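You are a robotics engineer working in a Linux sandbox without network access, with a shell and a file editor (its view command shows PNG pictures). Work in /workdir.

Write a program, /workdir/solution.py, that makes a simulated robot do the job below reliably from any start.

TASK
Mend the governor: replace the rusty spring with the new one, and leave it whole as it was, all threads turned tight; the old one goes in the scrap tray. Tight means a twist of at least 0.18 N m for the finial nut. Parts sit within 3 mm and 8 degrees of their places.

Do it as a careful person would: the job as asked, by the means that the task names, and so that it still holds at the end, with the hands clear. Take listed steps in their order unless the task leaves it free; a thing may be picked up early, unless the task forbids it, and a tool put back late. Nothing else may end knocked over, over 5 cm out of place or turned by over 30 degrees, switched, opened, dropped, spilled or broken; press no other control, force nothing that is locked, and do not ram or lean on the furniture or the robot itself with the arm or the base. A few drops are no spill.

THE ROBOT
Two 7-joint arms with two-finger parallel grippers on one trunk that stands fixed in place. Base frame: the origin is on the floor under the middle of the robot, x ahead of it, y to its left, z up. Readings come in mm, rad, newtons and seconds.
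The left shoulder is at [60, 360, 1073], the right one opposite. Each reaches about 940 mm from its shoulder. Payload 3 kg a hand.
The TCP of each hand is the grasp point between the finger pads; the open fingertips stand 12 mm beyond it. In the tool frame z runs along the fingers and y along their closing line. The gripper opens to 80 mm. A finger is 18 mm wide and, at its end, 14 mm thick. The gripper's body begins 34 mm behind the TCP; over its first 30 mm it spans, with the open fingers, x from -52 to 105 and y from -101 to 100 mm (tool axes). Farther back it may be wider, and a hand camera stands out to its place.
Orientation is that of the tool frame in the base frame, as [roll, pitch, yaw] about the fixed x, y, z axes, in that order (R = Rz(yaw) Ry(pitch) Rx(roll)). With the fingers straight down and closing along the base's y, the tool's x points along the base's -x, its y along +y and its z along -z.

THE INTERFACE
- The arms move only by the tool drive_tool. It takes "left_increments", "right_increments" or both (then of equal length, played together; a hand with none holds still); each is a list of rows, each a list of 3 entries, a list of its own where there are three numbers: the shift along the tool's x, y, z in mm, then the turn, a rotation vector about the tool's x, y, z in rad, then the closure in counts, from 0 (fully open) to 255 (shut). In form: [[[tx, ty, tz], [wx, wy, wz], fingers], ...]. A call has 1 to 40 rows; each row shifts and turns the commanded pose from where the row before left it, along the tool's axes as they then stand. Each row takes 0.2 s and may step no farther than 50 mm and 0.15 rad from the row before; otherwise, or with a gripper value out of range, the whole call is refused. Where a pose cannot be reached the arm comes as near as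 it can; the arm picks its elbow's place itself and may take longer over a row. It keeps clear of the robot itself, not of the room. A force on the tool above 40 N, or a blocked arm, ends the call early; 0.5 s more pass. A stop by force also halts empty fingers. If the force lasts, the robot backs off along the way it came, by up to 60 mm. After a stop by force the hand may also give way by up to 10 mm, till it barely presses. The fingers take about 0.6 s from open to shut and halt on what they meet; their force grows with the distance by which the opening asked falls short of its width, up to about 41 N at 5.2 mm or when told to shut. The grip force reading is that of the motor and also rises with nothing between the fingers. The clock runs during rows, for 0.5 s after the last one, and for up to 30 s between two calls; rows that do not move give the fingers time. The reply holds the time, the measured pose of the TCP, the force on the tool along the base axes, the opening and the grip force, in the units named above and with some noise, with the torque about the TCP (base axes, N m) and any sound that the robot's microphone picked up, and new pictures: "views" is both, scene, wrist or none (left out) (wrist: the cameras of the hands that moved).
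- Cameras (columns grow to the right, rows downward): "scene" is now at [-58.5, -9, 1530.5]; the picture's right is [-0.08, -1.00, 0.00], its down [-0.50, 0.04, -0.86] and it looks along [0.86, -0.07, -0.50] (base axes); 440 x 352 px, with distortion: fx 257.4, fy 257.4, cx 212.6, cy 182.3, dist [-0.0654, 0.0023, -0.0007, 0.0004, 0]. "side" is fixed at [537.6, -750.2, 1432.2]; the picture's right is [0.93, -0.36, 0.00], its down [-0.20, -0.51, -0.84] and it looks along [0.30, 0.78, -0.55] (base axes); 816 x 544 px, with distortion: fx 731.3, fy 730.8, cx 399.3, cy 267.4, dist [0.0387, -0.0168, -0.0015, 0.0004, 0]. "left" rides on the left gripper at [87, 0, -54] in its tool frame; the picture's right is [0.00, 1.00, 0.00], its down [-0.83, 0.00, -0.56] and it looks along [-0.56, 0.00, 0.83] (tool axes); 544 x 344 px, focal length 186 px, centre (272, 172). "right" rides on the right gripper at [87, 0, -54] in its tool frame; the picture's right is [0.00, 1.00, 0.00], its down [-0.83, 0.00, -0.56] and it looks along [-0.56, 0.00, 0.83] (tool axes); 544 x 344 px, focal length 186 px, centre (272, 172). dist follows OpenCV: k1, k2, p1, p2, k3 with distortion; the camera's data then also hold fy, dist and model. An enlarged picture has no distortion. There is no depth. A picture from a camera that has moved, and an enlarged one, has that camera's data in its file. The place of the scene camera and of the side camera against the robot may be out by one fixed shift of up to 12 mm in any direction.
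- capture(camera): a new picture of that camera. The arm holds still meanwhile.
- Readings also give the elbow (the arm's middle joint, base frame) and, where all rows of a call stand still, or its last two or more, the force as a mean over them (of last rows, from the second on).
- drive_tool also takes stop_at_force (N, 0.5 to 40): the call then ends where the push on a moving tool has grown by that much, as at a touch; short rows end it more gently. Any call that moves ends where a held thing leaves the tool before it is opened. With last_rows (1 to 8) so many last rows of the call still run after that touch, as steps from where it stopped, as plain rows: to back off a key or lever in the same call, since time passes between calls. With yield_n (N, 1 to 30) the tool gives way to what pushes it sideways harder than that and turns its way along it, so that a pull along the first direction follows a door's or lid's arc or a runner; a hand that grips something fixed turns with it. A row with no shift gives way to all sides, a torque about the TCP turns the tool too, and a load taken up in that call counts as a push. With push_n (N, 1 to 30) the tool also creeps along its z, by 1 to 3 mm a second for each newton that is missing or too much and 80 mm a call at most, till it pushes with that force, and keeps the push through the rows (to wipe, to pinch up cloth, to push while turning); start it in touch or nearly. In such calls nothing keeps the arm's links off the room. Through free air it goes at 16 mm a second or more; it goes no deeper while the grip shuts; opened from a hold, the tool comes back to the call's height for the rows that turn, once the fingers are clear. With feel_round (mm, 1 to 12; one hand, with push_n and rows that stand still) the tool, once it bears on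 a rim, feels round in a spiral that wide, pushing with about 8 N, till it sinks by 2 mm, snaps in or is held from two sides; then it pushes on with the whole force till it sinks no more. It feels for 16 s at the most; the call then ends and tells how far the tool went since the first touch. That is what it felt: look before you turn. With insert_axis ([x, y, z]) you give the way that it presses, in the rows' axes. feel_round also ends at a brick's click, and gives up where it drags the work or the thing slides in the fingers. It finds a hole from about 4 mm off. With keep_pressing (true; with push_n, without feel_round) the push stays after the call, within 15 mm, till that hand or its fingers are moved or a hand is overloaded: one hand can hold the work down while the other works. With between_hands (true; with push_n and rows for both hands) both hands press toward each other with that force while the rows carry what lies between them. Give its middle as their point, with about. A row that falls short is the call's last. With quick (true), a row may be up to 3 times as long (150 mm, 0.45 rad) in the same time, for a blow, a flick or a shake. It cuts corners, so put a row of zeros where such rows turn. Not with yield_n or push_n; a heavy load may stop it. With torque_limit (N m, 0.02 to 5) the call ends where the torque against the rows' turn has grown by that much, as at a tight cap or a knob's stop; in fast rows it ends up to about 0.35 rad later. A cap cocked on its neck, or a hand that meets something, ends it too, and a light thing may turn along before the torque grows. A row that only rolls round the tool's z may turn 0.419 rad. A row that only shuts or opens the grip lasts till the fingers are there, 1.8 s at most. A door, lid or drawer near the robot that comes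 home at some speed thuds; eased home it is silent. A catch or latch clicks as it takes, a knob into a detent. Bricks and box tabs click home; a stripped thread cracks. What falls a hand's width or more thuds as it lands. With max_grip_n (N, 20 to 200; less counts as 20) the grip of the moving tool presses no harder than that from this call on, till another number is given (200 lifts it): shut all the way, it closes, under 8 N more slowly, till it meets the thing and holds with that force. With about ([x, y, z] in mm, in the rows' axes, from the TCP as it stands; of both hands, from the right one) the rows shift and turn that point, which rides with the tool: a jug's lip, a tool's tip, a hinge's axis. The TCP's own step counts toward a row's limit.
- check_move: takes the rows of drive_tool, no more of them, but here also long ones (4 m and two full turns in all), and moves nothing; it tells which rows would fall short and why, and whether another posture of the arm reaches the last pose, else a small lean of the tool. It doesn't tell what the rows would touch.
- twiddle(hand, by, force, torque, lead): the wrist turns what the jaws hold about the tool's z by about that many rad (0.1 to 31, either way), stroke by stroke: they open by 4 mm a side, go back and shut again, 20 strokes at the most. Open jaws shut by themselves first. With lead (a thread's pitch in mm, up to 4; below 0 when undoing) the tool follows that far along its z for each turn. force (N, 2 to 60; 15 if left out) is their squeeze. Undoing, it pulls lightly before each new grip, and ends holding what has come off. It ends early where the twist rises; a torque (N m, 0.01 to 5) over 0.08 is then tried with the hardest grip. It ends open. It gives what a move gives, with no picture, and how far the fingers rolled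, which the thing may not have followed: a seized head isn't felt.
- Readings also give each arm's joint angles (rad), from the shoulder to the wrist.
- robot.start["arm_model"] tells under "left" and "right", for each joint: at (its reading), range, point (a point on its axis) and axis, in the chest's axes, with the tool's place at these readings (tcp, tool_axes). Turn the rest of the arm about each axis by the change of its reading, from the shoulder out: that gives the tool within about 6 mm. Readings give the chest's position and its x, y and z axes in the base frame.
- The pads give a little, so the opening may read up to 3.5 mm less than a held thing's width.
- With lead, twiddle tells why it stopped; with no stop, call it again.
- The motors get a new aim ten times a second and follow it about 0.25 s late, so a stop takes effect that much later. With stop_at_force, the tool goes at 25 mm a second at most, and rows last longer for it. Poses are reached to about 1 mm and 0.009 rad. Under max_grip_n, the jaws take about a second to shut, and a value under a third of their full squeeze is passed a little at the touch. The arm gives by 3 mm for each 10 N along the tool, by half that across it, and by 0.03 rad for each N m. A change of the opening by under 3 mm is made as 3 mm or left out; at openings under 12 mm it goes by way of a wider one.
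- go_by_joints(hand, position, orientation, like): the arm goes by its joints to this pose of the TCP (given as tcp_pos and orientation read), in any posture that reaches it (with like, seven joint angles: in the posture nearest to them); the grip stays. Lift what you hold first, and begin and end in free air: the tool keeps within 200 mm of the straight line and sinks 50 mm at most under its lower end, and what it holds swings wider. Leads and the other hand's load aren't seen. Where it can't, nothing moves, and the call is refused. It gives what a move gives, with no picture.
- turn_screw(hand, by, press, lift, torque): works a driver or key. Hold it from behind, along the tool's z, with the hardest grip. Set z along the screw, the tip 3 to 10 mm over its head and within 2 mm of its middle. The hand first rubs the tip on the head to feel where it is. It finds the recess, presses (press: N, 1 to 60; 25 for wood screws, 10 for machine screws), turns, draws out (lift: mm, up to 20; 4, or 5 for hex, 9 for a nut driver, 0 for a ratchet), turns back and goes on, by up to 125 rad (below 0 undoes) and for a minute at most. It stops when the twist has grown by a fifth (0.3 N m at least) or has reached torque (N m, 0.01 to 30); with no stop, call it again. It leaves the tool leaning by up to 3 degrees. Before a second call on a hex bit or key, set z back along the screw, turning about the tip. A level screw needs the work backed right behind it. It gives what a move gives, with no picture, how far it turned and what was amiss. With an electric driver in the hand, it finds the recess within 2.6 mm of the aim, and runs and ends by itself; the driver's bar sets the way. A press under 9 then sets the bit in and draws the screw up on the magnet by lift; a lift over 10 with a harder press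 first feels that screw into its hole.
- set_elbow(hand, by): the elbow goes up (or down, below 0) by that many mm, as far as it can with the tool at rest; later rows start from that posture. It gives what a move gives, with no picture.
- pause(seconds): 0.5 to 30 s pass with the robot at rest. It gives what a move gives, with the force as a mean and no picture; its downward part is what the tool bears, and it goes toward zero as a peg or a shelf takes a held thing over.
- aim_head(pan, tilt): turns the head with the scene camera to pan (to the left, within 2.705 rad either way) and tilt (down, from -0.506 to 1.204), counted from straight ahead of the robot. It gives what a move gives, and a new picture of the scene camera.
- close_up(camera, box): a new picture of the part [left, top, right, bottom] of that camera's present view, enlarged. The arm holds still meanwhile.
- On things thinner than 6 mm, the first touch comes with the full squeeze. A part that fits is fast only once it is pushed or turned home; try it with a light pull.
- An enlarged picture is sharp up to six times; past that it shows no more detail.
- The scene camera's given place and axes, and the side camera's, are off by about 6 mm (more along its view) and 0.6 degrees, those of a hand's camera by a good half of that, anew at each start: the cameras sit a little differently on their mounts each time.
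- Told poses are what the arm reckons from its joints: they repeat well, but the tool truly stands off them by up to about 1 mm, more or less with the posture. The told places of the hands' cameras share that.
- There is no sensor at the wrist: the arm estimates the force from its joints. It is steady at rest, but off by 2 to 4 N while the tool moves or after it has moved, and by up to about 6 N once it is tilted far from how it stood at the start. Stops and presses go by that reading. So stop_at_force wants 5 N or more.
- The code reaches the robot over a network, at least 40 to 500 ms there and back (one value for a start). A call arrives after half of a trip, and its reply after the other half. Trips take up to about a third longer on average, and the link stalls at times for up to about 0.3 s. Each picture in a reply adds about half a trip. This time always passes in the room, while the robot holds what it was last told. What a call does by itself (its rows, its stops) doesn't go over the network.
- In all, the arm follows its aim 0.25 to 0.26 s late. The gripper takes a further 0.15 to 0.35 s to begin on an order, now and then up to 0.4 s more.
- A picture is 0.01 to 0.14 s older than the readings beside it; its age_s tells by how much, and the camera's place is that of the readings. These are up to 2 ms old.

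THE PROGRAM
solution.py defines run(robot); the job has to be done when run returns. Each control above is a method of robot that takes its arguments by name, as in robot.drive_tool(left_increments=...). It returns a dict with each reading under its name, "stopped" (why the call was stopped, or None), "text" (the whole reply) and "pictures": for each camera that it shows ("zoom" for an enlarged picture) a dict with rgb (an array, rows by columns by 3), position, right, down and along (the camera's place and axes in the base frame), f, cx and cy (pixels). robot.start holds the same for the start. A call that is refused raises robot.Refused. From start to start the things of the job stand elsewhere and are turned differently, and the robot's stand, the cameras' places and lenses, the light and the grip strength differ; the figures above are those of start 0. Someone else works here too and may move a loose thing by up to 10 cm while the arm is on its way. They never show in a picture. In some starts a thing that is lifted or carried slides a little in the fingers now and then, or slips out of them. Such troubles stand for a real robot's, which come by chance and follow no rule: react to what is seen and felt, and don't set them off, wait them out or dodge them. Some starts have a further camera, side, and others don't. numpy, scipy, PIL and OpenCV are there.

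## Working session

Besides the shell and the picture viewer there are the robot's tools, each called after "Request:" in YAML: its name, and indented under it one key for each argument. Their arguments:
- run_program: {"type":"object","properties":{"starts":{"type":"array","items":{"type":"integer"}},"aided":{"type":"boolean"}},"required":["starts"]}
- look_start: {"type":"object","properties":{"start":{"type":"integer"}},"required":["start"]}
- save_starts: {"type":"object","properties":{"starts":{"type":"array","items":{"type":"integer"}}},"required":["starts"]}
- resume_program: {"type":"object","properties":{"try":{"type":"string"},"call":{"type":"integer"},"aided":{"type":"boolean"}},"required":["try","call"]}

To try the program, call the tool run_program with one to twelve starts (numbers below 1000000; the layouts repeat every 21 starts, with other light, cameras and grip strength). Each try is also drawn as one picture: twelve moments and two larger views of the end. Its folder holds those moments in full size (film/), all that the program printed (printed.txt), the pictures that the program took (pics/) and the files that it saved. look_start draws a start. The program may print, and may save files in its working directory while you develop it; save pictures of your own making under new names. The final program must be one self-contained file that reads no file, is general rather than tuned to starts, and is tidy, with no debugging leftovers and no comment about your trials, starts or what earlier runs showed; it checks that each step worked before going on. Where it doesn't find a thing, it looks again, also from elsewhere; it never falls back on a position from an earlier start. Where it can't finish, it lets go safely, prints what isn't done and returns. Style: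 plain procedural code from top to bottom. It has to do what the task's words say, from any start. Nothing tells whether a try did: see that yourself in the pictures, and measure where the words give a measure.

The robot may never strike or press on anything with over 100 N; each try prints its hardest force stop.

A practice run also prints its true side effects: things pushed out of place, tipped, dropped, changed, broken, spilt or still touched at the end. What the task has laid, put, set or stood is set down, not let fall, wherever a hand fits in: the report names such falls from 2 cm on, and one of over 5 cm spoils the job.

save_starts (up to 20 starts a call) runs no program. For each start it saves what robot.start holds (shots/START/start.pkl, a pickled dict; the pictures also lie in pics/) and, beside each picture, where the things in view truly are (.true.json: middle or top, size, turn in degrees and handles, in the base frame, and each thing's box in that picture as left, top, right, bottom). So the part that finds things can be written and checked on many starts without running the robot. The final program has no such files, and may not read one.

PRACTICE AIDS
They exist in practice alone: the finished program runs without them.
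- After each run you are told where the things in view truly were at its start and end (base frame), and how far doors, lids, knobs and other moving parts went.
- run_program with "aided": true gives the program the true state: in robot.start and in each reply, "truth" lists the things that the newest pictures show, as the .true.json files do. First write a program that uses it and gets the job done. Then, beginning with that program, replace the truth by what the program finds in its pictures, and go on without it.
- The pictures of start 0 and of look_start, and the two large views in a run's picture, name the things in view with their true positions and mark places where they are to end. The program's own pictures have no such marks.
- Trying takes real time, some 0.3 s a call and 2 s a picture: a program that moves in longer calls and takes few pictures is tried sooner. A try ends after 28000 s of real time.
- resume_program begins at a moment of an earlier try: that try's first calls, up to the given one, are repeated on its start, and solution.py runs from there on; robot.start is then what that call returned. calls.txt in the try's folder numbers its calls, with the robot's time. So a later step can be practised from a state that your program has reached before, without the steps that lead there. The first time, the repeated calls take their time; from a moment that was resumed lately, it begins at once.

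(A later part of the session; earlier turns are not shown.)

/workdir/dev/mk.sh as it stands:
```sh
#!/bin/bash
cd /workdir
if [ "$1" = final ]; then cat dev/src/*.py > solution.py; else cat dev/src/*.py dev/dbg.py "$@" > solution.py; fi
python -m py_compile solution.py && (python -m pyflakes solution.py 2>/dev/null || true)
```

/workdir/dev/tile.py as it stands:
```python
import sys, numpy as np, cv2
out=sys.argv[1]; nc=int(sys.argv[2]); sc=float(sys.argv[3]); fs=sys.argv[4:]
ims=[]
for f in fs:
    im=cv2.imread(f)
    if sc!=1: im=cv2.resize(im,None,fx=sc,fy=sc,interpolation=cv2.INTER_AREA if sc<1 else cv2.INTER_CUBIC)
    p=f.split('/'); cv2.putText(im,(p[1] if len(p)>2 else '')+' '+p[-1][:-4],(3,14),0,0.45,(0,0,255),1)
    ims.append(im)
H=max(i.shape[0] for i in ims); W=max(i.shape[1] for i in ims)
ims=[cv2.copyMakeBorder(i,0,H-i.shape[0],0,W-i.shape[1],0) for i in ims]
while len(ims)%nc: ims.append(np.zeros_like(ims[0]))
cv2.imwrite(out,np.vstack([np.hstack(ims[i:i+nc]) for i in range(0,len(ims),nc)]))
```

```bash
cd /workdir; cat dev/src/60_steps.py; cat dev/dbg.py
```

```text
# ---------------------------------------------------------------- choosing grips and places

def grip_of(tilt, height, back):
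    """The hand's pose in the part's frame."""
    return hand_pose(UP * height, 0, tilt) @ pose_at(-back * UP)


def grips_of(name):
    """The part's grips, first with the hand's camera on top, then with the hand turned over."""
    return [grip_of(*numbers) @ pose_at(turn=roll * UP) for roll, numbers in product((0, np.pi), THINGS[name].grips)]


def opening_for(name):
    return 2 * THINGS[name].radius + 15


def rise_from(job, pose):
    """How far a part has to go straight up from this pose to be free."""
    return job.bench + SPINDLE_TIP + 14 - pose[2, 3] if on_spindle(job, pose) else 30.0


def holds(job, name, poses, grip):
    """Those of the part's poses in which the hand can have it by this grip, the roomiest first."""
    gone = [other for other, pose in job.places.items()
            if on_spindle(job, pose) and THINGS[other].seat >= THINGS[name].seat]
    hands = [pose @ grip for pose in poses]
    return [poses[i] for i in ranked(job, hands, opening_for(name), solids(job, name, *gone), rise_from(job, poses[0]))]


def seats(job, name, grip):
    """The poses in which this grip lets the working hand seat the part; the nut is turned from above."""
    if job.hand != job.main or (name == "nut" and grip[2, 2] > -0.99):
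        return []
    return holds(job, name, alike(name, seat_of(job, name)), grip)


def grasps(job, name, place, grips):
    """Yields the part's pose at this place with one of the grips that takes it there."""
    poses = alike(name, place)
    if THINGS[name].rests == (0, 90) and tilt_of(place) > 60:
        poses += alike(name, place @ pose_at(UP * THINGS[name].length, (np.pi, 0, 0)))
    for grip in grips:
        for pose in holds(job, name, poses, grip)[:9:3]:
            yield pose, grip


def true_grasps(job, name):
    """Yields the grasps for the part where it is, those first with which it can be seated."""
    others = []
    for pose, grip in grasps(job, name, job.places[name], grips_of(name)):
        if seats(job, name, grip):
            yield pose, grip
        elif not on_spindle(job, pose):
            others.append((pose, grip))
    yield from others


def hands_at(point, opening):
    """Hand poses at the point with every heading, upright and leaning every way, and their fingertips' corners."""
    leans = np.vstack([(0, 0, 0)] + [ring(np.radians(lean), 0, 24) for lean in (12, 24, 34, 44)])
    hands = np.array([pose_at(point, lean) for lean in leans])[:, None] @ [
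        hand_pose((0, 0, 0), heading, 0) for heading in range(0, 360, 15)]
    hands = hands.reshape(-1, 4, 4)
    corners = box_corners(finger_boxes(opening)[::2]).reshape(-1, 3)
    return hands, corners @ hands[:, :3, :3].transpose(0, 2, 1) + point


def rough_grasps(job, name):
    """Yields pinches from any side, the head by its highest ball; they serve only to move the part."""
    place = job.places[name]
    cores = carried(place, BALL_CENTRES if name == "head" else shape_of(name)[0][0].mean(0)[None])
    hands, tips = hands_at(cores[cores[:, 2].argmax()], WIDE)
    back = np.maximum((tips[..., 2].min(1) - lowest_of(name, place) - 2.5) / hands[:, 2, 2], 0)
    usable = (back < 10) & (np.abs(hands[:, 2, 1]) < 0.45) & (not on_spindle(job, place))
    for aside in (0, 5, -5) if usable.any() else ():
        near = [hand @ pose_at((aside, 0, -distance)) for hand, distance in zip(hands[usable], back[usable])]
        for i in ranked(job, near, WIDE, solids(job, name), 30, -back[usable] / 8)[:15:3]:
            yield place, np.linalg.inv(place) @ near[i]


def pushes(job, name):
    """Yields the shut hand's poses before and after a short push that sends the part where there is room."""
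    place, things = job.places[name], solids(job, name)
    solid, middle = solid_of(name, place), middle_of(name, place)
    hands, tips = hands_at(middle, 0)
    hands[:, 2, 3] += lowest_of(name, place) + 6 - tips[..., 2].min(1)

    def room(forward):
        return gap_between(np.vstack([solid + [*forward * part, 0] for part in (15, 35, 60)]), things)

    ways = [forward for forward in ring(1, 0, 12)
            if room(forward) > -1 and np.linalg.norm(middle + 120 * forward - job.stand[:3, 3]) < 210]
    ways.sort(key=lambda forward: -min(room(forward), 12) - 15 * forward @ toward_shoulder(job, middle))
    for depth, forward in product((25, 5), ways):
        touch = ((solid[:, :3] - middle) @ forward - solid[:, 3]).min() - ((tips - middle) @ forward).max(1)
        ends = [shifted(hand, (distance + depth) * forward) for hand, distance in zip(hands, touch)]
        for i in ranked(job, ends, 0, things, 30)[:8]:
            start = shifted(ends[i], -(depth + (5 if depth > 10 else 19)) * forward)
            if ranked(job, [start], 0, things, 30):
                yield start, ends[i]
                break


def parking_spots(job, name):
    """Bare spots near the governor, the best first: they leave room for the head and round the new spring."""
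    cells, bare = bench_cells(job)[::4, ::4].reshape(-1, 3), job.bare[::4, ::4].ravel()
    size = 38 if name == "head" else 14
    distance = np.linalg.norm(cells - job.stand[:3, 3], axis=1)
    usable = (bare > size + 4) & (distance > 75) & (distance < 200)
    cells, bare, distance = cells[usable], bare[usable] - size, distance[usable]
    taken, wanted = solids(job, name), [job.tall]
    if name == "nut" and on_spindle(job, job.places.get("head", job.stand)):
        wanted += [balls_at(spot + 20 * UP, 45) for spot in parking_spots(job, "head")[:1]]
    if not on_spindle(job, job.places.get("new spring", seat_of(job, "new spring"))):
        room = lattice([-20, 20], np.arange(-90, 91, 30), [-60, -110, -160, -210])
        wanted += [balls_at(carried(pose @ grip, room), 25)
                   for pose, grip in islice(true_grasps(job, "new spring"), 1)]
    free, spare = (np.array([gap_between(balls_at(cell + 20 * UP, size), balls) for cell in cells])
                   for balls in (taken, np.vstack(wanted)))
    reach = np.linalg.norm((cells - job.arms[job.main].points[0])[:, :2], axis=1)
    merit = (np.minimum(bare, 30) + np.minimum(free, 45) + 2 * np.minimum(spare, 20)
             - 0.1 * distance - 0.3 * np.maximum(np.abs(reach - 600) - 80, 0))
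    return [cells[i] for i in np.argsort(-merit) if free[i] > 8]


def leavings(job, name, spot, tilt):
    """The poses in which the held part can be let down on the spot, tilted away from the hand."""
    grip = np.linalg.inv(job.in_hand)
    hanging = [resting(name, spot + 4 * UP, heading, np.copysign(tilt, grip[0, 2])) for heading in range(0, 360, 10)]
    return [shifted(pose, -4 * UP) for pose in holds(job, name, hanging, grip)[:4:3]]


def parking_poses(job, name):
    """Yields poses in which to leave the held part, as upright as can be.

    First come those from which it can be seated, then those from which it can be set more upright.
    """
    hand, part, spots = job.hand, THINGS[name], parking_spots(job, name)
    tilts = [tilt_of(held_pose(job))] if job.rough else [0, part.lean / 2, part.lean, *part.rests[1:]]
    take_arm(job, job.main)
    seating = [grip for grip in grips_of(name) if seats(job, name, grip)]
    take_arm(job, hand)
    for aim, tilt, spot in product(("seat", "right", None), tilts, spots[:40:2] + spots[40:200:8]):
        grips = seating if aim == "seat" else [grip_of(*numbers) for numbers in part.grips if numbers[0] < tilt + 5]
        for pose in leavings(job, name, spot, tilt):
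            settled = pose if tilt > part.lean else resting(name, spot, np.degrees(bearing(pose[:3, 0])), 0)
            take_arm(job, job.main)
            useful = aim is None or next(grasps(job, name, settled, grips), None)
            take_arm(job, hand)
            if useful:
                yield pose


def tray_poses(job, name):
    """Yields poses in the middle of the tray, the part leaning no more than the hand needs."""
    for tilt in (14, 30, 50, 90):
        yield from leavings(job, name, job.places["tray"][:3, 3] + 4 * UP, tilt)


# ---------------------------------------------------------------- handling the parts

def held_pose(job):
    return tool_pose(job) @ job.in_hand


def holding(job):
    """Tells whether the part is still between the fingers; if it is gone, they open."""
    if job.held:
        width = reading(job, "grip_width")
        if not (12 < width < WIDE - 4 if job.rough else abs(width - 2 * THINGS[job.held].radius) < 4):
            print(f"The {job.held} is not in the fingers.")
            job.held, job.lost_over_spindle = None, np.linalg.norm((held_pose(job) - job.stand)[:2, 3]) < 40
            set_opening(job, WIDE if job.rough else 40)
    return job.held is not None


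def rise(job, height, **options):
    return move_straight(job, shifted(tool_pose(job), height * UP), **options)


def back_off(job):
    move_straight(job, tool_pose(job) @ pose_at(-HOVER * UP), 12)


def let_go(job):
    """Opens and backs off. A part that was let go leaning has to be found anew, any other is looked at."""
    name, pose, job.held = job.held, held_pose(job), None
    set_opening(job, opening_for(name))
    back_off(job)
    job.lost_over_spindle = on_spindle(job, pose)
    if tilt_of(pose) < 6 and not job.rough:
        job.places[name] = pose
        confirm(job, name)


def turn_nut(job, sense, **options):
    """Turns the nut down (1) or up (-1) in strokes, the hand keeping level with it, and ends holding it."""
    height, turned = held_pose(job)[2, 3] - job.bench, 0.0
    for _ in range(8):
        reply = call(job, "twiddle", hand=job.hand, by=sense * 12.5, force=22, lead=sense * PITCH, **options)
        if reading(job, "grip_width") < 2 * THINGS["nut"].radius + 3:
            break
        job.arm.closure = closure_for(opening_for("nut"))
        turned += reply["fingers rolled"]
        foot = np.clip(height - turned * PITCH / (2 * np.pi), THINGS["nut"].seat, THINGS["nut"].seat + THREAD)
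        grip = grip_of(*THINGS["nut"].grips[0])
        move_straight(job, pose_at(job.stand[:3, 3] + foot * UP, UP * spin_of(tool_pose(job))) @ grip, 5)
        job.in_hand = np.linalg.inv(grip)
        if reply["stopped"] or abs(turned) > 60:
            break
    set_opening(job, 0)


def nudge(job, name):
    """Gives a part that no hand can take a push toward more room."""
    for _ in able_arms(job, pushes, name) if not on_spindle(job, job.places[name]) else ():
        set_opening(job, 0)
        for start, end in islice(pushes(job, name), 6):
            if travel(job, shifted(start, 30 * UP), start):
                if not move_straight(job, start, 4, stop_at_force=8):
                    move_straight(job, end, 25)
                    move_straight(job, start)
                rise(job, 30)
                del job.places[name]
                job.lost_over_spindle = False
                return
    raise RuntimeError(f"neither hand finds a way to the {name}")


def approach(job, name):
    """Brings a hand to hover before the part and returns the grip; after misses it passes over the best."""
    for job.rough, ways, opening in ((False, true_grasps, opening_for(name)), (True, rough_grasps, WIDE)):
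        for _ in able_arms(job, ways, name):
            if job.hand == job.helper and not learn_eye(job, name):
                return None
            set_opening(job, opening)
            choices = islice(ways(job, name), 15)
            for pose, grip in chain(list(islice(choices, job.misses + 1))[::-1], choices):
                if travel(job, pose @ grip @ pose_at(-HOVER * UP), pose @ grip):
                    job.places[name] = pose
                    return grip
    nudge(job, name)
    return None


def pick(job, name):
    """Tries to take the part and to lift it free."""
    grip = approach(job, name)
    if grip is None or not (on_spindle(job, job.places[name]) or confirm(job, name)):
        return
    pose = job.places.pop(name)
    move_straight(job, pose @ grip @ pose_at(-(HOVER - 8) * UP))
    move_straight(job, pose @ grip, 6, stop_at_force=8)
    miss = (np.linalg.inv(tool_pose(job)) @ pose @ grip)[:3, 3]
    if np.linalg.norm(miss) < 4:
        set_opening(job, 0)
        job.held, job.in_hand = name, shifted(np.linalg.inv(grip), miss * [1, 0, 1])
    if not holding(job):
        job.misses, job.lost_over_spindle = job.misses + 1, on_spindle(job, pose)
        back_off(job)
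        return
    if name == "nut" and on_spindle(job, pose):
        turn_nut(job, -1)
    goal = pose[2, 3] + rise_from(job, pose)
    for _ in range(3):
        if not holding(job) or not rise(job, goal - held_pose(job)[2, 3], stride=10, stop_at_force=15):
            return
    if holding(job):
        let_go(job)


def check_grip(job):
    """Looks how the part sits between the fingers, and tells whether that is much as it was."""
    tool, pose = tool_pose(job), held_pose(job)
    views = [look(job, middle_of(job.held, pose), 20 + span_of(job.held))]
    seen, found = best_pose(job.held, views, [pose], [1.5, 0, 1.5, 0, 0.05, 0], tool[:3, :3])
    if found < SURE:
        swivels = [tool @ pose_at(turn=(0, angle, 0)) @ job.in_hand for angle in np.linspace(-0.8, 0.8, 9)]
        swivelled, better = best_pose(job.held, views, swivels, [2, 0, 2, 0, 0.15, 0], tool[:3, :3])
        if better > found + 0.08:
            seen, found = swivelled, better
    if found < SURE - 0.15:
        return True
    job.in_hand = np.linalg.inv(tool) @ seen
    return seen[:3, 2] @ pose[:3, 2] > 0.99


def carry(job, goals):
    """Brings the held part over the first of these poses that it can reach, and returns that one."""
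    for goal in islice(goals, 12):
        above, grip = shifted(goal, UP * rise_from(job, goal)), np.linalg.inv(job.in_hand)
        arrived = travel(job, above @ grip, goal @ grip)
        if not holding(job) or (arrived and not job.rough and not check_grip(job)):
            return None
        if arrived:
            move_straight(job, above @ np.linalg.inv(job.in_hand))
            return goal if holding(job) else None
    return None


def lower(job, goal):
    """Lets the held part down till it bears on something; returns how high over the goal it is then."""
    for _ in range(3):
        before = held_pose(job)[2, 3] - goal[2, 3]
        rise(job, -before - 4, stride=3, stop_at_force=6)
        after = held_pose(job)[2, 3] - goal[2, 3]
        if not holding(job) or after < 2 or before - after < 2:
            break
    return after


def set_down(job, goals):
    """Sets the held part down at one of these poses; where something is in the way, it notes that."""
    goal = carry(job, goals)
    if goal is None:
        return
    height = lower(job, goal)
    if holding(job) and height > (25 if job.rough else 8):
        job.bare = np.minimum(job.bare, np.linalg.norm((bench_cells(job) - goal[:3, 3])[..., :2], axis=2) - 20)
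        rise(job, 30)
    elif holding(job):
        let_go(job)


def feel_for_hole(job):
    down = tool_pose(job)[:3, :3].T @ -UP
    drive(job, [[[0, 0, 0], [0, 0, 0], job.arm.closure]] * 3, push_n=8, feel_round=4, insert_axis=down.tolist())


def tighten(job):
    """Screws the gripped nut down and tells whether it then stands a twist of more than is asked."""
    turn_nut(job, 1, torque=TWIST)
    twist = [[[0, 0, 0], [0, 0, 0.05], job.arm.closure]] * 12
    return holding(job) and "torque" in (drive(job, twist, torque_limit=TWIST) or "")


def put_on_spindle(job, name):
    """Lets the held part down the spindle to its seat, or the nut onto its thread and screws it down."""
    goal = carry(job, seats(job, name, np.linalg.inv(job.in_hand))[::2])
    if goal is None:
        return
    if name == "nut":
        goal = shifted(goal, UP * THREAD)
    for _ in range(5):
        height = lower(job, goal)
        if height < 1.5 or not holding(job):
            break
        feel_for_hole(job)
        if held_pose(job)[2, 3] > goal[2, 3] + height - 1:
            break
    if holding(job) and held_pose(job)[2, 3] - goal[2, 3] > (2 if name == "nut" else 8):
        rise(job, rise_from(job, held_pose(job)), stride=10, stop_at_force=15)
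        return
    if holding(job) and name == "nut":
        job.tight = tighten(job)
    if holding(job):
        let_go(job)


def put_in_tray(job, name):
    """Makes sure where the tray is, and sets the held part down in it."""
    tray = job.places["tray"]
    pose, found = best_pose("tray", two_views(job, "tray", middle_of("tray", tray), 215), [tray], [6, 6, 0, 0, 0, 0.1])
    if found > SURE:
        job.places["tray"] = pose
    else:
        job.lost_over_spindle = False
        find(job, "tray")
    if holding(job):
        set_down(job, tray_poses(job, name))


def has_arrived(job, name, target):
    pose = job.places[name]
    if target == "bench":
        return not on_spindle(job, pose)
    if target == "tray":
        local = carried(np.linalg.inv(job.places["tray"]), middle_of(name, pose))
        return (np.abs(local) < TRAY - [10, 10, 0]).all()
    error = np.linalg.inv(seat_of(job, name)) @ pose
    turned = name == "head" and abs(wrapped(np.degrees(bearing(error[:3, 0])), 120)) > 6
    return on_spindle(job, pose) and abs(error[2, 3]) < 2.5 and not turned and (name != "nut" or job.tight)


def bring(job, name, target):
    """Gets the part to the bench, the tray or the spindle. If its grip doesn't serve, it is put down and taken anew."""
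    job.misses = tries = 0
    for _ in range(20):
        if not holding(job):
            if name not in job.places:
                change_arm(job, job.main)
                find(job, name)
            if has_arrived(job, name, target):
                return
            pick(job, name)
            tries = 3 if job.rough else 0
        elif target == "tray" and tries < 3:
            put_in_tray(job, name)
            tries += 1
        elif target == "spindle" and tries < 3 and seats(job, name, np.linalg.inv(job.in_hand)):
            put_on_spindle(job, name)
            tries += 1
        else:
            set_down(job, parking_poses(job, name))
    raise RuntimeError(f"the {name} doesn't get to the {target}")


def give_up(job):
    """Sets down what the hand still holds: on a bare spot, or else right where it is."""
    if holding(job):
        set_down(job, parking_poses(job, job.held))
    if holding(job):
        lower(job, job.stand)
    if holding(job):
        let_go(job)


# ---------------------------------------------------------------- the job

def run(robot):
    hands = ("left", "right")
    job = SimpleNamespace(robot=robot, readings=robot.start,
                          arms={hand: arm_model(robot.start, hand) for hand in hands},
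                          eyes={hand: eye_of(robot.start, hand) for hand in hands},
                          stand=pose_at(), tall=np.zeros((0, 4)), clutter=np.zeros((0, 4)), places={},
                          held=None, rough=False, tight=False, lost_over_spindle=False)
    steps = [("nut", "bench"), ("head", "bench"), ("sleeve", "bench"), ("rusty spring", "tray"),
             ("new spring", "spindle"), ("sleeve", "spindle"), ("head", "spindle"), ("nut", "spindle")]
    try:
        views = find_governor(job)
        find(job, "tray", views)
        find(job, "new spring", views)
        while steps:
            bring(job, *steps[0])
            del steps[0]
        print("The governor is mended.")
    except (RuntimeError, robot.Refused) as trouble:
        print(f"Stopped: {trouble}. Not done:", ", ".join(f"{name} to the {target}" for name, target in steps))
        give_up(job)
    rest_arm(job)


# ================= development logging (not part of the final program)
import time as _time, pickle as _pickle
np.set_printoptions(precision=1, suppress=True, linewidth=200)
_D = SimpleNamespace(truth={}, n=0, log=open('log.txt', 'w'), job=None, depth=0)
_TN = {'new spring': 'spring', 'rusty spring': 'rusty spring', 'sleeve': 'governor sleeve', 'head': 'three-ball governor head', 'nut': 'finial nut', 'tray': 'scrap tray'}
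def _log(*a):
    t = _D.job.readings.get('t', 0) if _D.job else 0
    print(f"{t:6.1f} #{_D.calls:3d}", '  ' * _D.depth, *a, file=_D.log, flush=True)
_D.calls = 0
_call = call
def call(job, control, **kw):
    _D.job = job
    r = _call(job, control, **kw); _D.calls += 1
    if r.get('truth'):
        tr = r['truth']; tr = tr['things'] if isinstance(tr, dict) and 'things' in tr else tr
        _D.truth = {t['name']: t for t in tr}
    if r.get('stopped') or control in ('twiddle', 'set_elbow') or 'feel_round' in kw or 'heard' in r.get('text', '') or 'sound' in r.get('text', ''):
        extra = [l for l in r['text'].split('\n') if not l.startswith(('left_', 'right_', 't:', 'chest', 'head', 'left joints', 'right joints'))]
        _log('  >', control, {k: v for k, v in kw.items() if 'increments' not in k and k != 'insert_axis'}, 'tcp', reading(job, 'tcp_pos'), 'w', reading(job, 'grip_width'), 'F', reading(job, 'contact_force'), '|', ' '.join(extra).replace('the force on the tool changed by as much as was asked', 'touch').replace('; the commanded pose is now the measured one', '')[:300], reading(job, 'elbow') if control == 'set_elbow' else '')
    return r
_within = within_reach
def within_reach(job, poses):
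    ok = _within(job, poses); _D.calls += 1
    if not ok: _log('  check_move: short')
    return ok
_best = best_pose
def best_pose(name, views, guesses, spread, axes=np.eye(3)):
    pose, found = _best(name, views, guesses, spread, axes)
    t = _D.truth.get(_TN[name]); m = middle_of(name, pose); ex = ''
    if t and 'centre' in t: ex = f"| err {m - np.array(t['centre'])} true tilt {t.get('tilt')} yaw {t.get('yaw')}"
    _D.n += 1
    _log(f"  fit{_D.n} {name} found {found:.2f} mid {m} tilt {np.degrees(np.arccos(np.clip(pose[2,2],-1,1))):.1f} moved {m - middle_of(name, guesses[0])}", ex)
    ims = []
    for v in views:
        im = np.ascontiguousarray((np.clip(v.rgb, 0, 1) * 255).astype(np.uint8)[:, :, ::-1])
        pts, _ = outline(sight(v, THINGS[name].colour, *shape_of(name)), pose)
        for p in pixels(v, carried(pose, pts)): cv2.circle(im, (int(round(p[0] * 16)), int(round(p[1] * 16))), 12, (0, 255, 0), -1, cv2.LINE_AA, 4)
        cv2.putText(im, f"{_D.n} {name} {found:.2f}", (5, 25), 0, 0.8, (0, 255, 255), 2); ims.append(cv2.copyMakeBorder(im, 0, max(0, 400 - im.shape[0]), 0, 0, 0)[:400])
    if ims: cv2.imwrite(f'fit{_D.n:02d}.jpg', np.hstack(ims))
    _pickle.dump(dict(name=name, views=[SimpleNamespace(**{**vars(v), 'rgb': (np.clip(v.rgb, 0, 1.27) * 200).astype(np.uint8)}) for v in views], guesses=guesses, spread=spread, axes=axes, truth=t, pose=pose), open(f'fit{_D.n:02d}.pkl', 'wb'))
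    return pose, found
def _wrap(fname, show=None):
    f = globals()[fname]
    def g(job, *a, **k):
        _D.job = job; t0 = _time.process_time()
        _log(fname, *[x for x in a if isinstance(x, (str, int))]); _D.depth += 1
        try: r = f(job, *a, **k)
        finally: _D.depth -= 1
        if show: _log('  =', fname, show(job, r), f'cpu {_time.process_time() - t0:.1f}')
        return r
    globals()[fname] = g
def _hp(job):
    T = tool_pose(job); return f"tcp {T[:3,3]} tilt {np.degrees(np.arccos(np.clip(-T[2,2],-1,1))):.0f} head {np.degrees(spin_of(T)):.0f} q {np.array2string(reading(job,'joint angles'),precision=2)} w {reading(job,'grip_width')}"
_wrap('survey', lambda job, r: f"{job.hand} stand {job.stand[:3,3]} yaw {np.degrees(bearing(job.stand[:3,0])):.1f} mount {job.eyes[job.hand].mount[:3,3]}")
_wrap('pick', lambda job, r: f"held {job.held} " + _hp(job))
_wrap('carry', lambda job, r: (f"goal {r[:3,3]} " if r is not None else 'None ') + _hp(job))
_wrap('lower', lambda job, r: f"{r:.1f}")
_wrap('tighten', lambda job, r: r)
for _f in ('bring', 'find', 'set_down', 'put_on_spindle', 'put_in_tray', 'nudge', 'give_up'): _wrap(_f)
_travel = travel
def _dump(job, tag, **more):
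    _D.m = getattr(_D, 'm', 0) + 1
    if _D.m < 12: _pickle.dump(dict(job=SimpleNamespace(**{**{k: v for k, v in vars(job).items() if k != 'robot'}, 'readings': {k: v for k, v in job.readings.items() if k != 'pictures'}}), **more), open(f'dump{_D.m:02d}_{tag}.pkl', 'wb'))
    return _D.m
def travel(job, goal, *a):
    ok = _travel(job, goal, *a)
    if not ok: _log('  travel failed to', goal[:3, 3], 'dump', _dump(job, 'travel', goal=goal), _hp(job))
    e = reading(job, 'elbow')
    if abs(e[1]) > 490: _log('  elbow out', e)
    return ok
_bring = bring
def bring(job, *a):
    if a == ('nut', 'bench'): _dump(job, 'ready')
    try: return _bring(job, *a)
    except Exception:
        _D.m = min(getattr(_D, 'm', 0), 10); _dump(job, 'fail'); raise
```

```bash
cd /workdir; dev/mk.sh; cat dev/show.sh dev/last.sh; nproc
```

```text
#!/bin/bash
# show.sh run from_pattern n : compact log
sed -e 's/the commanded pose now lies on the row.s line, as far along as the tool got//' -e "s/{'hand': '[a-z]*', /{/" -e 's/ q \[[^]]*\]//' -e 's/ cpu [0-9.]*$//' -e 's/stopped in row/row/' /workdir/runs/$1/log.txt | awk -v a="$2" -v b="$3" '{n=$0; sub(/^ *[0-9.]+ #/,"",n); n=n+0; if (n>=a && n<=b) print}' | cut -c1-${4:-220}
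#!/bin/bash
# usage: last.sh n_pics cols scale
cd /workdir; date; D=$(ls -d runs/* | tail -1); tail -1 $D/calls.txt; python3 dev/tile.py v/a.png $2 $3 $(ls $D/pics/*.png | tail -$1)
2
```

Request:
run_program:
  starts: [19]
  aided: true

```text
start 19: the program ran to its end; ended at 695 s after 232 calls; force stops 0; side effects: none; picture: runs/031_start19/film.png
truly, at the start (base frame, mm): spring middle [562.0, -50.0, 754.0], turned 109.0 degrees; governor sleeve middle [750.0, -5.0, 850.0], turned -90.0 degrees; three-ball governor head middle [755.0, -5.0, 886.0], turned -90.0 degrees; finial nut middle [750.0, -5.0, 925.0], turned -90.0 degrees; rusty spring middle [750.0, -5.0, 826.0], turned -90.0 degrees; scrap tray top [685.0, 145.0, 744.0], turned -90.0 degrees; pressure gauge middle [600.0, 264.0, 749.0], turned -82.0 degrees; brown card box right front ear middle [630.0, 352.0, 741.0], turned to -0.0 degrees (shut 90.0, open 0.0); steam whistle middle [691.0, 263.0, 749.0], turned -100.0 degrees; brown card box right side middle [720.0, 352.0, 741.0], turned to 0.0 degrees (shut 90.0, open 0.0); brown card box wall top middle [607.0, 465.0, 741.0], turned to -0.0 degrees (shut 90.0, open 0.0); brown card box inner wall middle [583.0, 465.0, 741.0], turned to 0.0 degrees (shut 90.0, open 0.0); brown card box front wall middle [632.0, 465.0, 741.0], turned to -0.0 degrees (shut 90.0, open 0.0); red handwheel middle [775.0, 260.0, 749.0], turned -90.0 degrees; brown card box middle [720.0, 465.0, 741.0], turned -90.0 degrees; scrap tray middle [685.0, 145.0, 752.0], turned -90.0 degrees
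truly, at the end (base frame, mm): spring middle [750.0, -5.0, 826.0], turned 128.0 degrees; governor sleeve middle [750.0, -6.0, 850.0], turned -140.0 degrees; three-ball governor head middle [756.0, -5.0, 886.0], turned -91.0 degrees; finial nut middle [750.0, -5.0, 925.0], turned -9.0 degrees; rusty spring middle [686.0, 139.0, 758.0], turned 48.0 degrees; scrap tray top [685.0, 145.0, 744.0], turned -90.0 degrees
truly, parts that move: brown card box right front ear turns from 90 (shut) to 0 (open) degrees: -0 at the start, -0 to -0 on the way, -0 at the end; brown card box right side turns from 90 (shut) to 0 (open) degrees: 0 at the start, 0 to 0 on the way, 0 at the end; brown card box wall top turns from 90 (shut) to 0 (open) degrees: -0 at the start, -0 to -0 on the way, -0 at the end; brown card box inner wall turns from 90 (shut) to 0 (open) degrees: 0 at the start, 0 to 0 on the way, 0 at the end; brown card box front wall turns from 90 (shut) to 0 (open) degrees: -0 at the start, -0 to -0 on the way, -0 at the end; brown card box right back ear turns from 90 (shut) to 0 (open) degrees: 0 at the start, 0 to 0 on the way, 0 at the end; brown card box right lid wing turns from 90 (shut) to 0 (open) degrees: 0 at the start, 0 to 0 on the way, 0 at the end
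The governor is mended.
```

```bash
cd /workdir; dev/show.sh 031_start19 0 400 200
```

```text
   3.0 #  2  survey
  25.6 # 27      > set_elbow {'by': 21.03094440150062} tcp [ 684.8  -36.3 1031.2] w 79.9 F [-0.6  1.3 -0.4] |  [ 287.  -296.  1298.9]
  30.8 # 33    = survey right stand [750.1  -5.7 740.1] yaw -90.1 mount [-3.8 -3.  -2.7]
  30.8 # 33  find tray
  38.8 # 39      fit1 tray found 0.90 mid [685.3 144.3 751.1] tilt 0.0 moved [-1.8  0.  -2.5] | err [ 0.3 -0.7 -0.9] true tilt 0 yaw -90.0
  38.8 # 39      fit2 tray found 0.97 mid [685.2 144.2 751.6] tilt 0.0 moved [-0.2 -0.1  0. ] | err [ 0.2 -0.8 -0.4] true tilt 0 yaw -90.0
  38.8 # 39      fit3 tray found 1.00 mid [685.2 144.8 751.5] tilt 1.3 moved [-0.1  0.5  0.4] | err [ 0.2 -0.2 -0.5] true tilt 0 yaw -90.0
  38.8 # 39  find new spring
  46.6 # 45      fit4 new spring found 1.00 mid [562.4 -50.3 754.2] tilt 0.0 moved [-1.8  0.4 -1.4] | err [ 0.4 -0.3  0.2] true tilt 0 yaw 109.0
  46.6 # 45      fit5 new spring found 1.00 mid [562.5 -50.3 753.6] tilt 0.0 moved [0.1 0.  0. ] | err [ 0.5 -0.3 -0.4] true tilt 0 yaw 109.0
  46.6 # 45      fit6 new spring found 1.00 mid [562.4 -50.3 754.2] tilt 0.1 moved [-0.  0.  0.] | err [ 0.4 -0.3  0.2] true tilt 0 yaw 109.0
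  46.6 # 45  bring nut bench
  46.6 # 45    pick nut
 117.1 # 52        > twiddle {'by': -12.5, 'force': 22, 'lead': -1.25} tcp [750.4  -5.2 927.9] w 41.0 F [0.7 1.3 2.2] | fingers rolled: -12.497 strokes: 6 
 180.0 # 54        > twiddle {'by': -12.5, 'force': 22, 'lead': -1.25} tcp [750.4  -5.3 931.1] w 41.0 F [0.8 0.7 1. ] | fingers rolled: -12.497 strokes: 5 
 242.7 # 56        > twiddle {'by': -12.5, 'force': 22, 'lead': -1.25} tcp [750.1  -5.4 933.3] w 41.0 F [-0.9  1.3  1.2] | fingers rolled: -12.497 strokes: 5 
 261.9 # 58        > twiddle {'by': -12.5, 'force': 22, 'lead': -1.25} tcp [750.7  -5.2 938.9] w 26.2 F [-0.7  1.  -1.9] | fingers rolled: -4.014 strokes: 2 stopped: it has come off its thread and is 
 264.3 # 60      = pick held nut tcp [751.   -4.7 950.6] tilt 0 head 49 w 25.9
 264.3 # 60    set_down
 264.3 # 60      carry
 273.1 # 64          fit7 nut found 0.91 mid [684.6 -95.1 783.9] tilt 0.2 moved [0.3 0.9 0.2] | err [-0.4 -0.1 -0.1] true tilt 0 yaw -32.0
 274.1 # 65        = carry goal [684.1 -95.7 740.1] tcp [683.3 -96.2 783.6] tilt 0 head -110 w 25.9
 274.1 # 65      lower
 277.4 # 66          > drive_tool {'stop_at_force': 6} tcp [684.  -96.3 753.9] w 25.9 F [ 0.1  0.6 -0.4] | row 12 (right hand): touch;  
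 277.4 # 66        = lower -0.0
 280.1 # 69        fit8 nut found 1.00 mid [684.3 -95.6 753.1] tilt 0.4 moved [-0.1 -0.2 -0. ] | err [0.3 0.4 0.1] true tilt 0 yaw -32.0
 280.1 # 69  bring head bench
 280.1 # 69    pick head
 293.7 # 77      = pick held head tcp [749.6  -4.8 988.7] tilt 0 head -61 w 23.2
 293.7 # 77    set_down
 293.7 # 77      carry
 299.0 # 81          fit9 head found 0.91 mid [600.5 -95.8 796.2] tilt 0.2 moved [-0.4  0.7  0.3] | err [-5.5  0.2  0.2] true tilt 0 yaw -89.0
 300.0 # 82        = carry goal [600.1 -95.7 740.1] tcp [600.9 -96.6 822.5] tilt 0 head -60 w 23.2
 300.0 # 82      lower
 303.2 # 83          > drive_tool {'stop_at_force': 6} tcp [600.9 -96.2 793.1] w 23.2 F [-1.6  1.8  0.6] | row 12 (right hand): touch;  
 303.2 # 83        = lower 0.3
 305.9 # 86        fit10 head found 0.95 mid [601.1 -95.7 766.4] tilt 0.2 moved [ 0.5 -0.3  0. ] | err [-4.9  0.3  0.4] true tilt 0 yaw -90.0
 305.9 # 86  bring sleeve bench
 305.9 # 86    pick sleeve
 320.8 # 94      = pick held sleeve tcp [749.3  -5.4 956.3] tilt 48 head 0 w 25.1
 320.8 # 94    set_down
 320.8 # 94      carry
 329.0 # 98          fit11 sleeve found 1.00 mid [648.3 -22.4 778.8] tilt 2.5 moved [-0.4  1.1 -0.8] | err [-0.7  0.6 -1.2] true tilt 0 yaw -160.0
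 330.0 # 99        = carry goal [648.1 -23.7 740.1] tcp [648.  -24.  792.2] tilt 51 head -70 w 25.1
 330.0 # 99      lower
 333.2 #100          > drive_tool {'stop_at_force': 6} tcp [648.  -23.  760.8] w 25.1 F [-2.8  2.1  1.9] | row 12 (right hand): touch;  
 333.2 #100        = lower -0.5
 335.8 #103        fit12 sleeve found 1.00 mid [648.9 -23.3 749.6] tilt 0.5 moved [ 0.8 -0.3  0. ] | err [-0.1  0.7 -0.4] true tilt 0 yaw -160.0
 335.8 #103  bring rusty spring tray
 335.8 #103    pick rusty spring
 350.6 #111      = pick held rusty spring tcp [748.6  -6.6 961.1] tilt 50 head -50 w 21.3
 350.6 #111    put_in_tray rusty spring
 358.9 #117        fit13 tray found 0.87 mid [685.4 144.  751.6] tilt 0.0 moved [ 0.2 -0.2  0. ] | err [ 0.4 -1.  -0.4] true tilt 0 yaw -90.0
 358.9 #117      set_down
 358.9 #117        carry
 363.8 #121            fit14 rusty spring found 0.82 mid [685.8 143.1 789.6] tilt 13.2 moved [-0.  -0.7  0.4] | err [-0.2 -0.9 -0.4] true tilt 14 yaw 49.0
 364.9 #122          = carry goal [685.4 140.7 746.7] tcp [685.6 147.5 801.2] tilt 35 head 90 w 21.3
 364.9 #122        lower
 368.0 #123          = lower 0.5
 370.9 #125    find rusty spring
 397.6 #144        fit15 rusty spring found 1.00 mid [685.7 138.5 758.2] tilt 0.0 moved [-1.4 -2.8  2.6] | err [-0.3 -0.5  0.2] true tilt 0 yaw 48.0
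 397.6 #144        fit16 rusty spring found 0.44 mid [686.1 138.2 753.6] tilt 0.0 moved [ 0.3 -0.3  0. ] | err [ 0.1 -0.8 -4.4] true tilt 0 yaw 48.0
 397.6 #144        fit17 rusty spring found 0.98 mid [685.7 138.5 758.3] tilt 1.2 moved [-0.   0.   0.1] | err [-0.3 -0.5  0.3] true tilt 0 yaw 48.0
 397.6 #144  bring new spring spindle
 397.6 #144    pick new spring
 407.5 #149        fit18 new spring found 0.99 mid [562.3 -49.8 753.7] tilt 0.0 moved [-0.2  0.5  0. ] | err [ 0.3  0.2 -0.3] true tilt 0 yaw 109.0
 413.7 #153      = pick held new spring tcp [561.9 -49.3 794.7] tilt 50 head -70 w 21.3
 413.7 #153    put_on_spindle new spring
 413.7 #153      carry
 418.7 #157          fit19 new spring found 0.96 mid [749.2  -3.3 950.5] tilt 0.2 moved [-0.4  0.5  0. ] | err [ 0.2 -0.3 -0.5] true tilt 0 yaw 129.0
 419.7 #158        = carry goal [750.1  -5.7 812.1] tcp [749.6  -5.9 960.7] tilt 50 head -50 w 21.3
 419.7 #158      lower
 422.4 #159          > drive_tool {'stop_at_force': 6} tcp [749.6  -5.7 935.3] w 21.3 F [-2.3  0.7  1.1] | row 11 (right hand): touch;  
 423.7 #160          > drive_tool {'stop_at_force': 6} tcp [749.5  -5.6 935.3] w 21.3 F [-2.4  0.6  1.3] | row 3 (right hand): touch;  
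 423.7 #160        = lower 98.2
 432.5 #161        > drive_tool {'push_n': 8, 'feel_round': 4} tcp [749.1  -5.3 855.2] w 21.3 F [-2.3  1.1  0.2] | the right tool went since the first touch: [-0.3, 0.4, -80.0] 
 432.5 #161      lower
 434.9 #162          > drive_tool {'stop_at_force': 6} tcp [749.5  -4.5 837.1] w 21.3 F [-3.6  0.5  0.8] | row 8 (right hand): touch;  
 434.9 #162        = lower 0.0
 437.4 #165        fit20 new spring found 0.80 mid [750.1  -4.8 826.2] tilt 0.1 moved [ 0.6 -0.3  0.5] | err [0.1 0.2 0.2] true tilt 0 yaw 128.0
 437.4 #165  bring sleeve spindle
 437.4 #165    pick sleeve
 442.6 #170        fit21 sleeve found 1.00 mid [648.8 -23.2 749.7] tilt 0.5 moved [-0.   0.1  0.1] | err [-0.2  0.8 -0.3] true tilt 0 yaw -160.0
 449.0 #174      = pick held sleeve tcp [649.2 -23.1 789.6] tilt 48 head -71 w 25.4
 449.0 #174    put_on_spindle sleeve
 449.0 #174      carry
 453.3 #178          fit22 sleeve found 1.00 mid [750.7  -5.6 945.2] tilt 0.7 moved [ 0.3 -0.4 -0.7] | err [-0.3  0.4 -0.8] true tilt 0 yaw -139.0
 454.3 #179        = carry goal [750.1  -5.7 840.1] tcp [749.   -5.2 956.9] tilt 48 head -50 w 25.4
 454.3 #179      lower
 459.5 #180          > drive_tool {'stop_at_force': 6} tcp [749.4  -5.2 895.6] w 25.4 F [ 0.1  3.8 -2. ] | row 23 (right hand): touch;  
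 463.0 #181          > drive_tool {'stop_at_force': 6} tcp [749.4  -5.4 859.9] w 25.4 F [-1.8  3.2  0.9] | row 13 (right hand): touch;  
 463.0 #181        = lower -1.0
 465.7 #184        fit23 sleeve found 0.82 mid [750.   -5.5 850.8] tilt 0.4 moved [0.  0.6 1.6] | err [0.  0.5 0.8] true tilt 0 yaw -140.0
 465.7 #184  bring head spindle
 465.7 #184    pick head
 470.3 #189        fit24 head found 0.95 mid [601.  -95.6 766.5] tilt 0.2 moved [-0.1  0.1  0. ] | err [-5.   0.4  0.5] true tilt 0 yaw -90.0
 476.6 #193      = pick held head tcp [600.9 -96.  823.9] tilt 1 head -60 w 23.2
 476.6 #193    put_on_spindle head
 476.6 #193      carry
 481.1 #197          fit25 head found 0.94 mid [749.7  -6.1 962.5] tilt 0.3 moved [-0.   0.1  0.1] | err [-5.3 -0.1  0.5] true tilt 1 yaw -90.0
 482.2 #198        = carry goal [750.1  -5.7 860.1] tcp [749.7  -5.6 989.6] tilt 0 head -60 w 23.2
 482.2 #198      lower
 488.3 #199          > drive_tool {'stop_at_force': 6} tcp [750.2  -5.5 914.1] w 23.2 F [-0.6  0.5 -0.6] | row 27 (right hand): touch;  
 488.3 #199        = lower 0.5
 490.7 #202        fit26 head found 0.95 mid [750.5  -5.1 886.2] tilt 0.3 moved [ 0.5  0.1 -0.4] | err [-5.5 -0.1  0.2] true tilt 0 yaw -90.0
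 490.7 #202  bring nut spindle
 490.7 #202    pick nut
 497.2 #207        fit27 nut found 1.00 mid [684.1 -95.6 753. ] tilt 0.4 moved [-0.2  0.  -0. ] | err [0.1 0.4 0. ] true tilt 0 yaw -32.0
 503.5 #211      = pick held nut tcp [684.4 -94.7 784.9] tilt 0 head -100 w 25.9
 503.5 #211    put_on_spindle nut
 503.5 #211      carry
 508.1 #215          fit28 nut found 0.99 mid [750.6  -4.7 949.2] tilt 1.2 moved [0.  0.7 0.4] | err [0.6 0.3 0.2] true tilt 0 yaw -23.0
 509.1 #216        = carry goal [750.1  -5.7 912.1] tcp [750.1  -5.1 950.7] tilt 1 head -90 w 25.9
 509.1 #216      lower
 511.6 #217          > drive_tool {'stop_at_force': 6} tcp [750.   -4.8 934.2] w 25.9 F [ 0.6  1.4 -0.7] | row 8 (right hand): touch;  
 511.6 #217        = lower 0.5
 511.6 #217      tighten
 563.4 #218          > twiddle {'by': 12.5, 'force': 22, 'lead': 1.25, 'torque': 0.25} tcp [749.9  -5.5 931. ] w 41.0 F [ 0.3  0.8 -0.7] | fingers rolled: 12.497 strokes: 6 
 616.5 #220          > twiddle {'by': 12.5, 'force': 22, 'lead': 1.25, 'torque': 0.25} tcp [750.1  -5.9 928.9] w 41.0 F [0.8 1.6 0.2] | fingers rolled: 12.497 strokes: 6 
 660.1 #222          > twiddle {'by': 12.5, 'force': 22, 'lead': 1.25, 'torque': 0.25} tcp [749.9  -5.4 926.7] w 41.0 F [-1.9  0.3  1.2] | fingers rolled: 12.497 strokes: 5 
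 682.0 #224          > twiddle {'by': 12.5, 'force': 22, 'lead': 1.25, 'torque': 0.25} tcp [749.8  -5.6 926.1] w 40.2 F [-0.8  2.   0.5] | fingers rolled: 0.017 strokes: 2 stopped: the twist at the wr
 685.2 #227          > drive_tool {'torque_limit': 0.25} tcp [749.8  -5.5 926.1] w 26.2 F [ 0.2  3.  -0.3] | row 3 (right hand): the torque grew by the amount asked 
 685.2 #227        = tighten True
 687.9 #230        fit29 nut found 0.89 mid [750.3  -5.4 925.2] tilt 0.2 moved [0.5 0.1 0.1] | err [ 0.3 -0.4  0.2] true tilt 0 yaw -9.0
```

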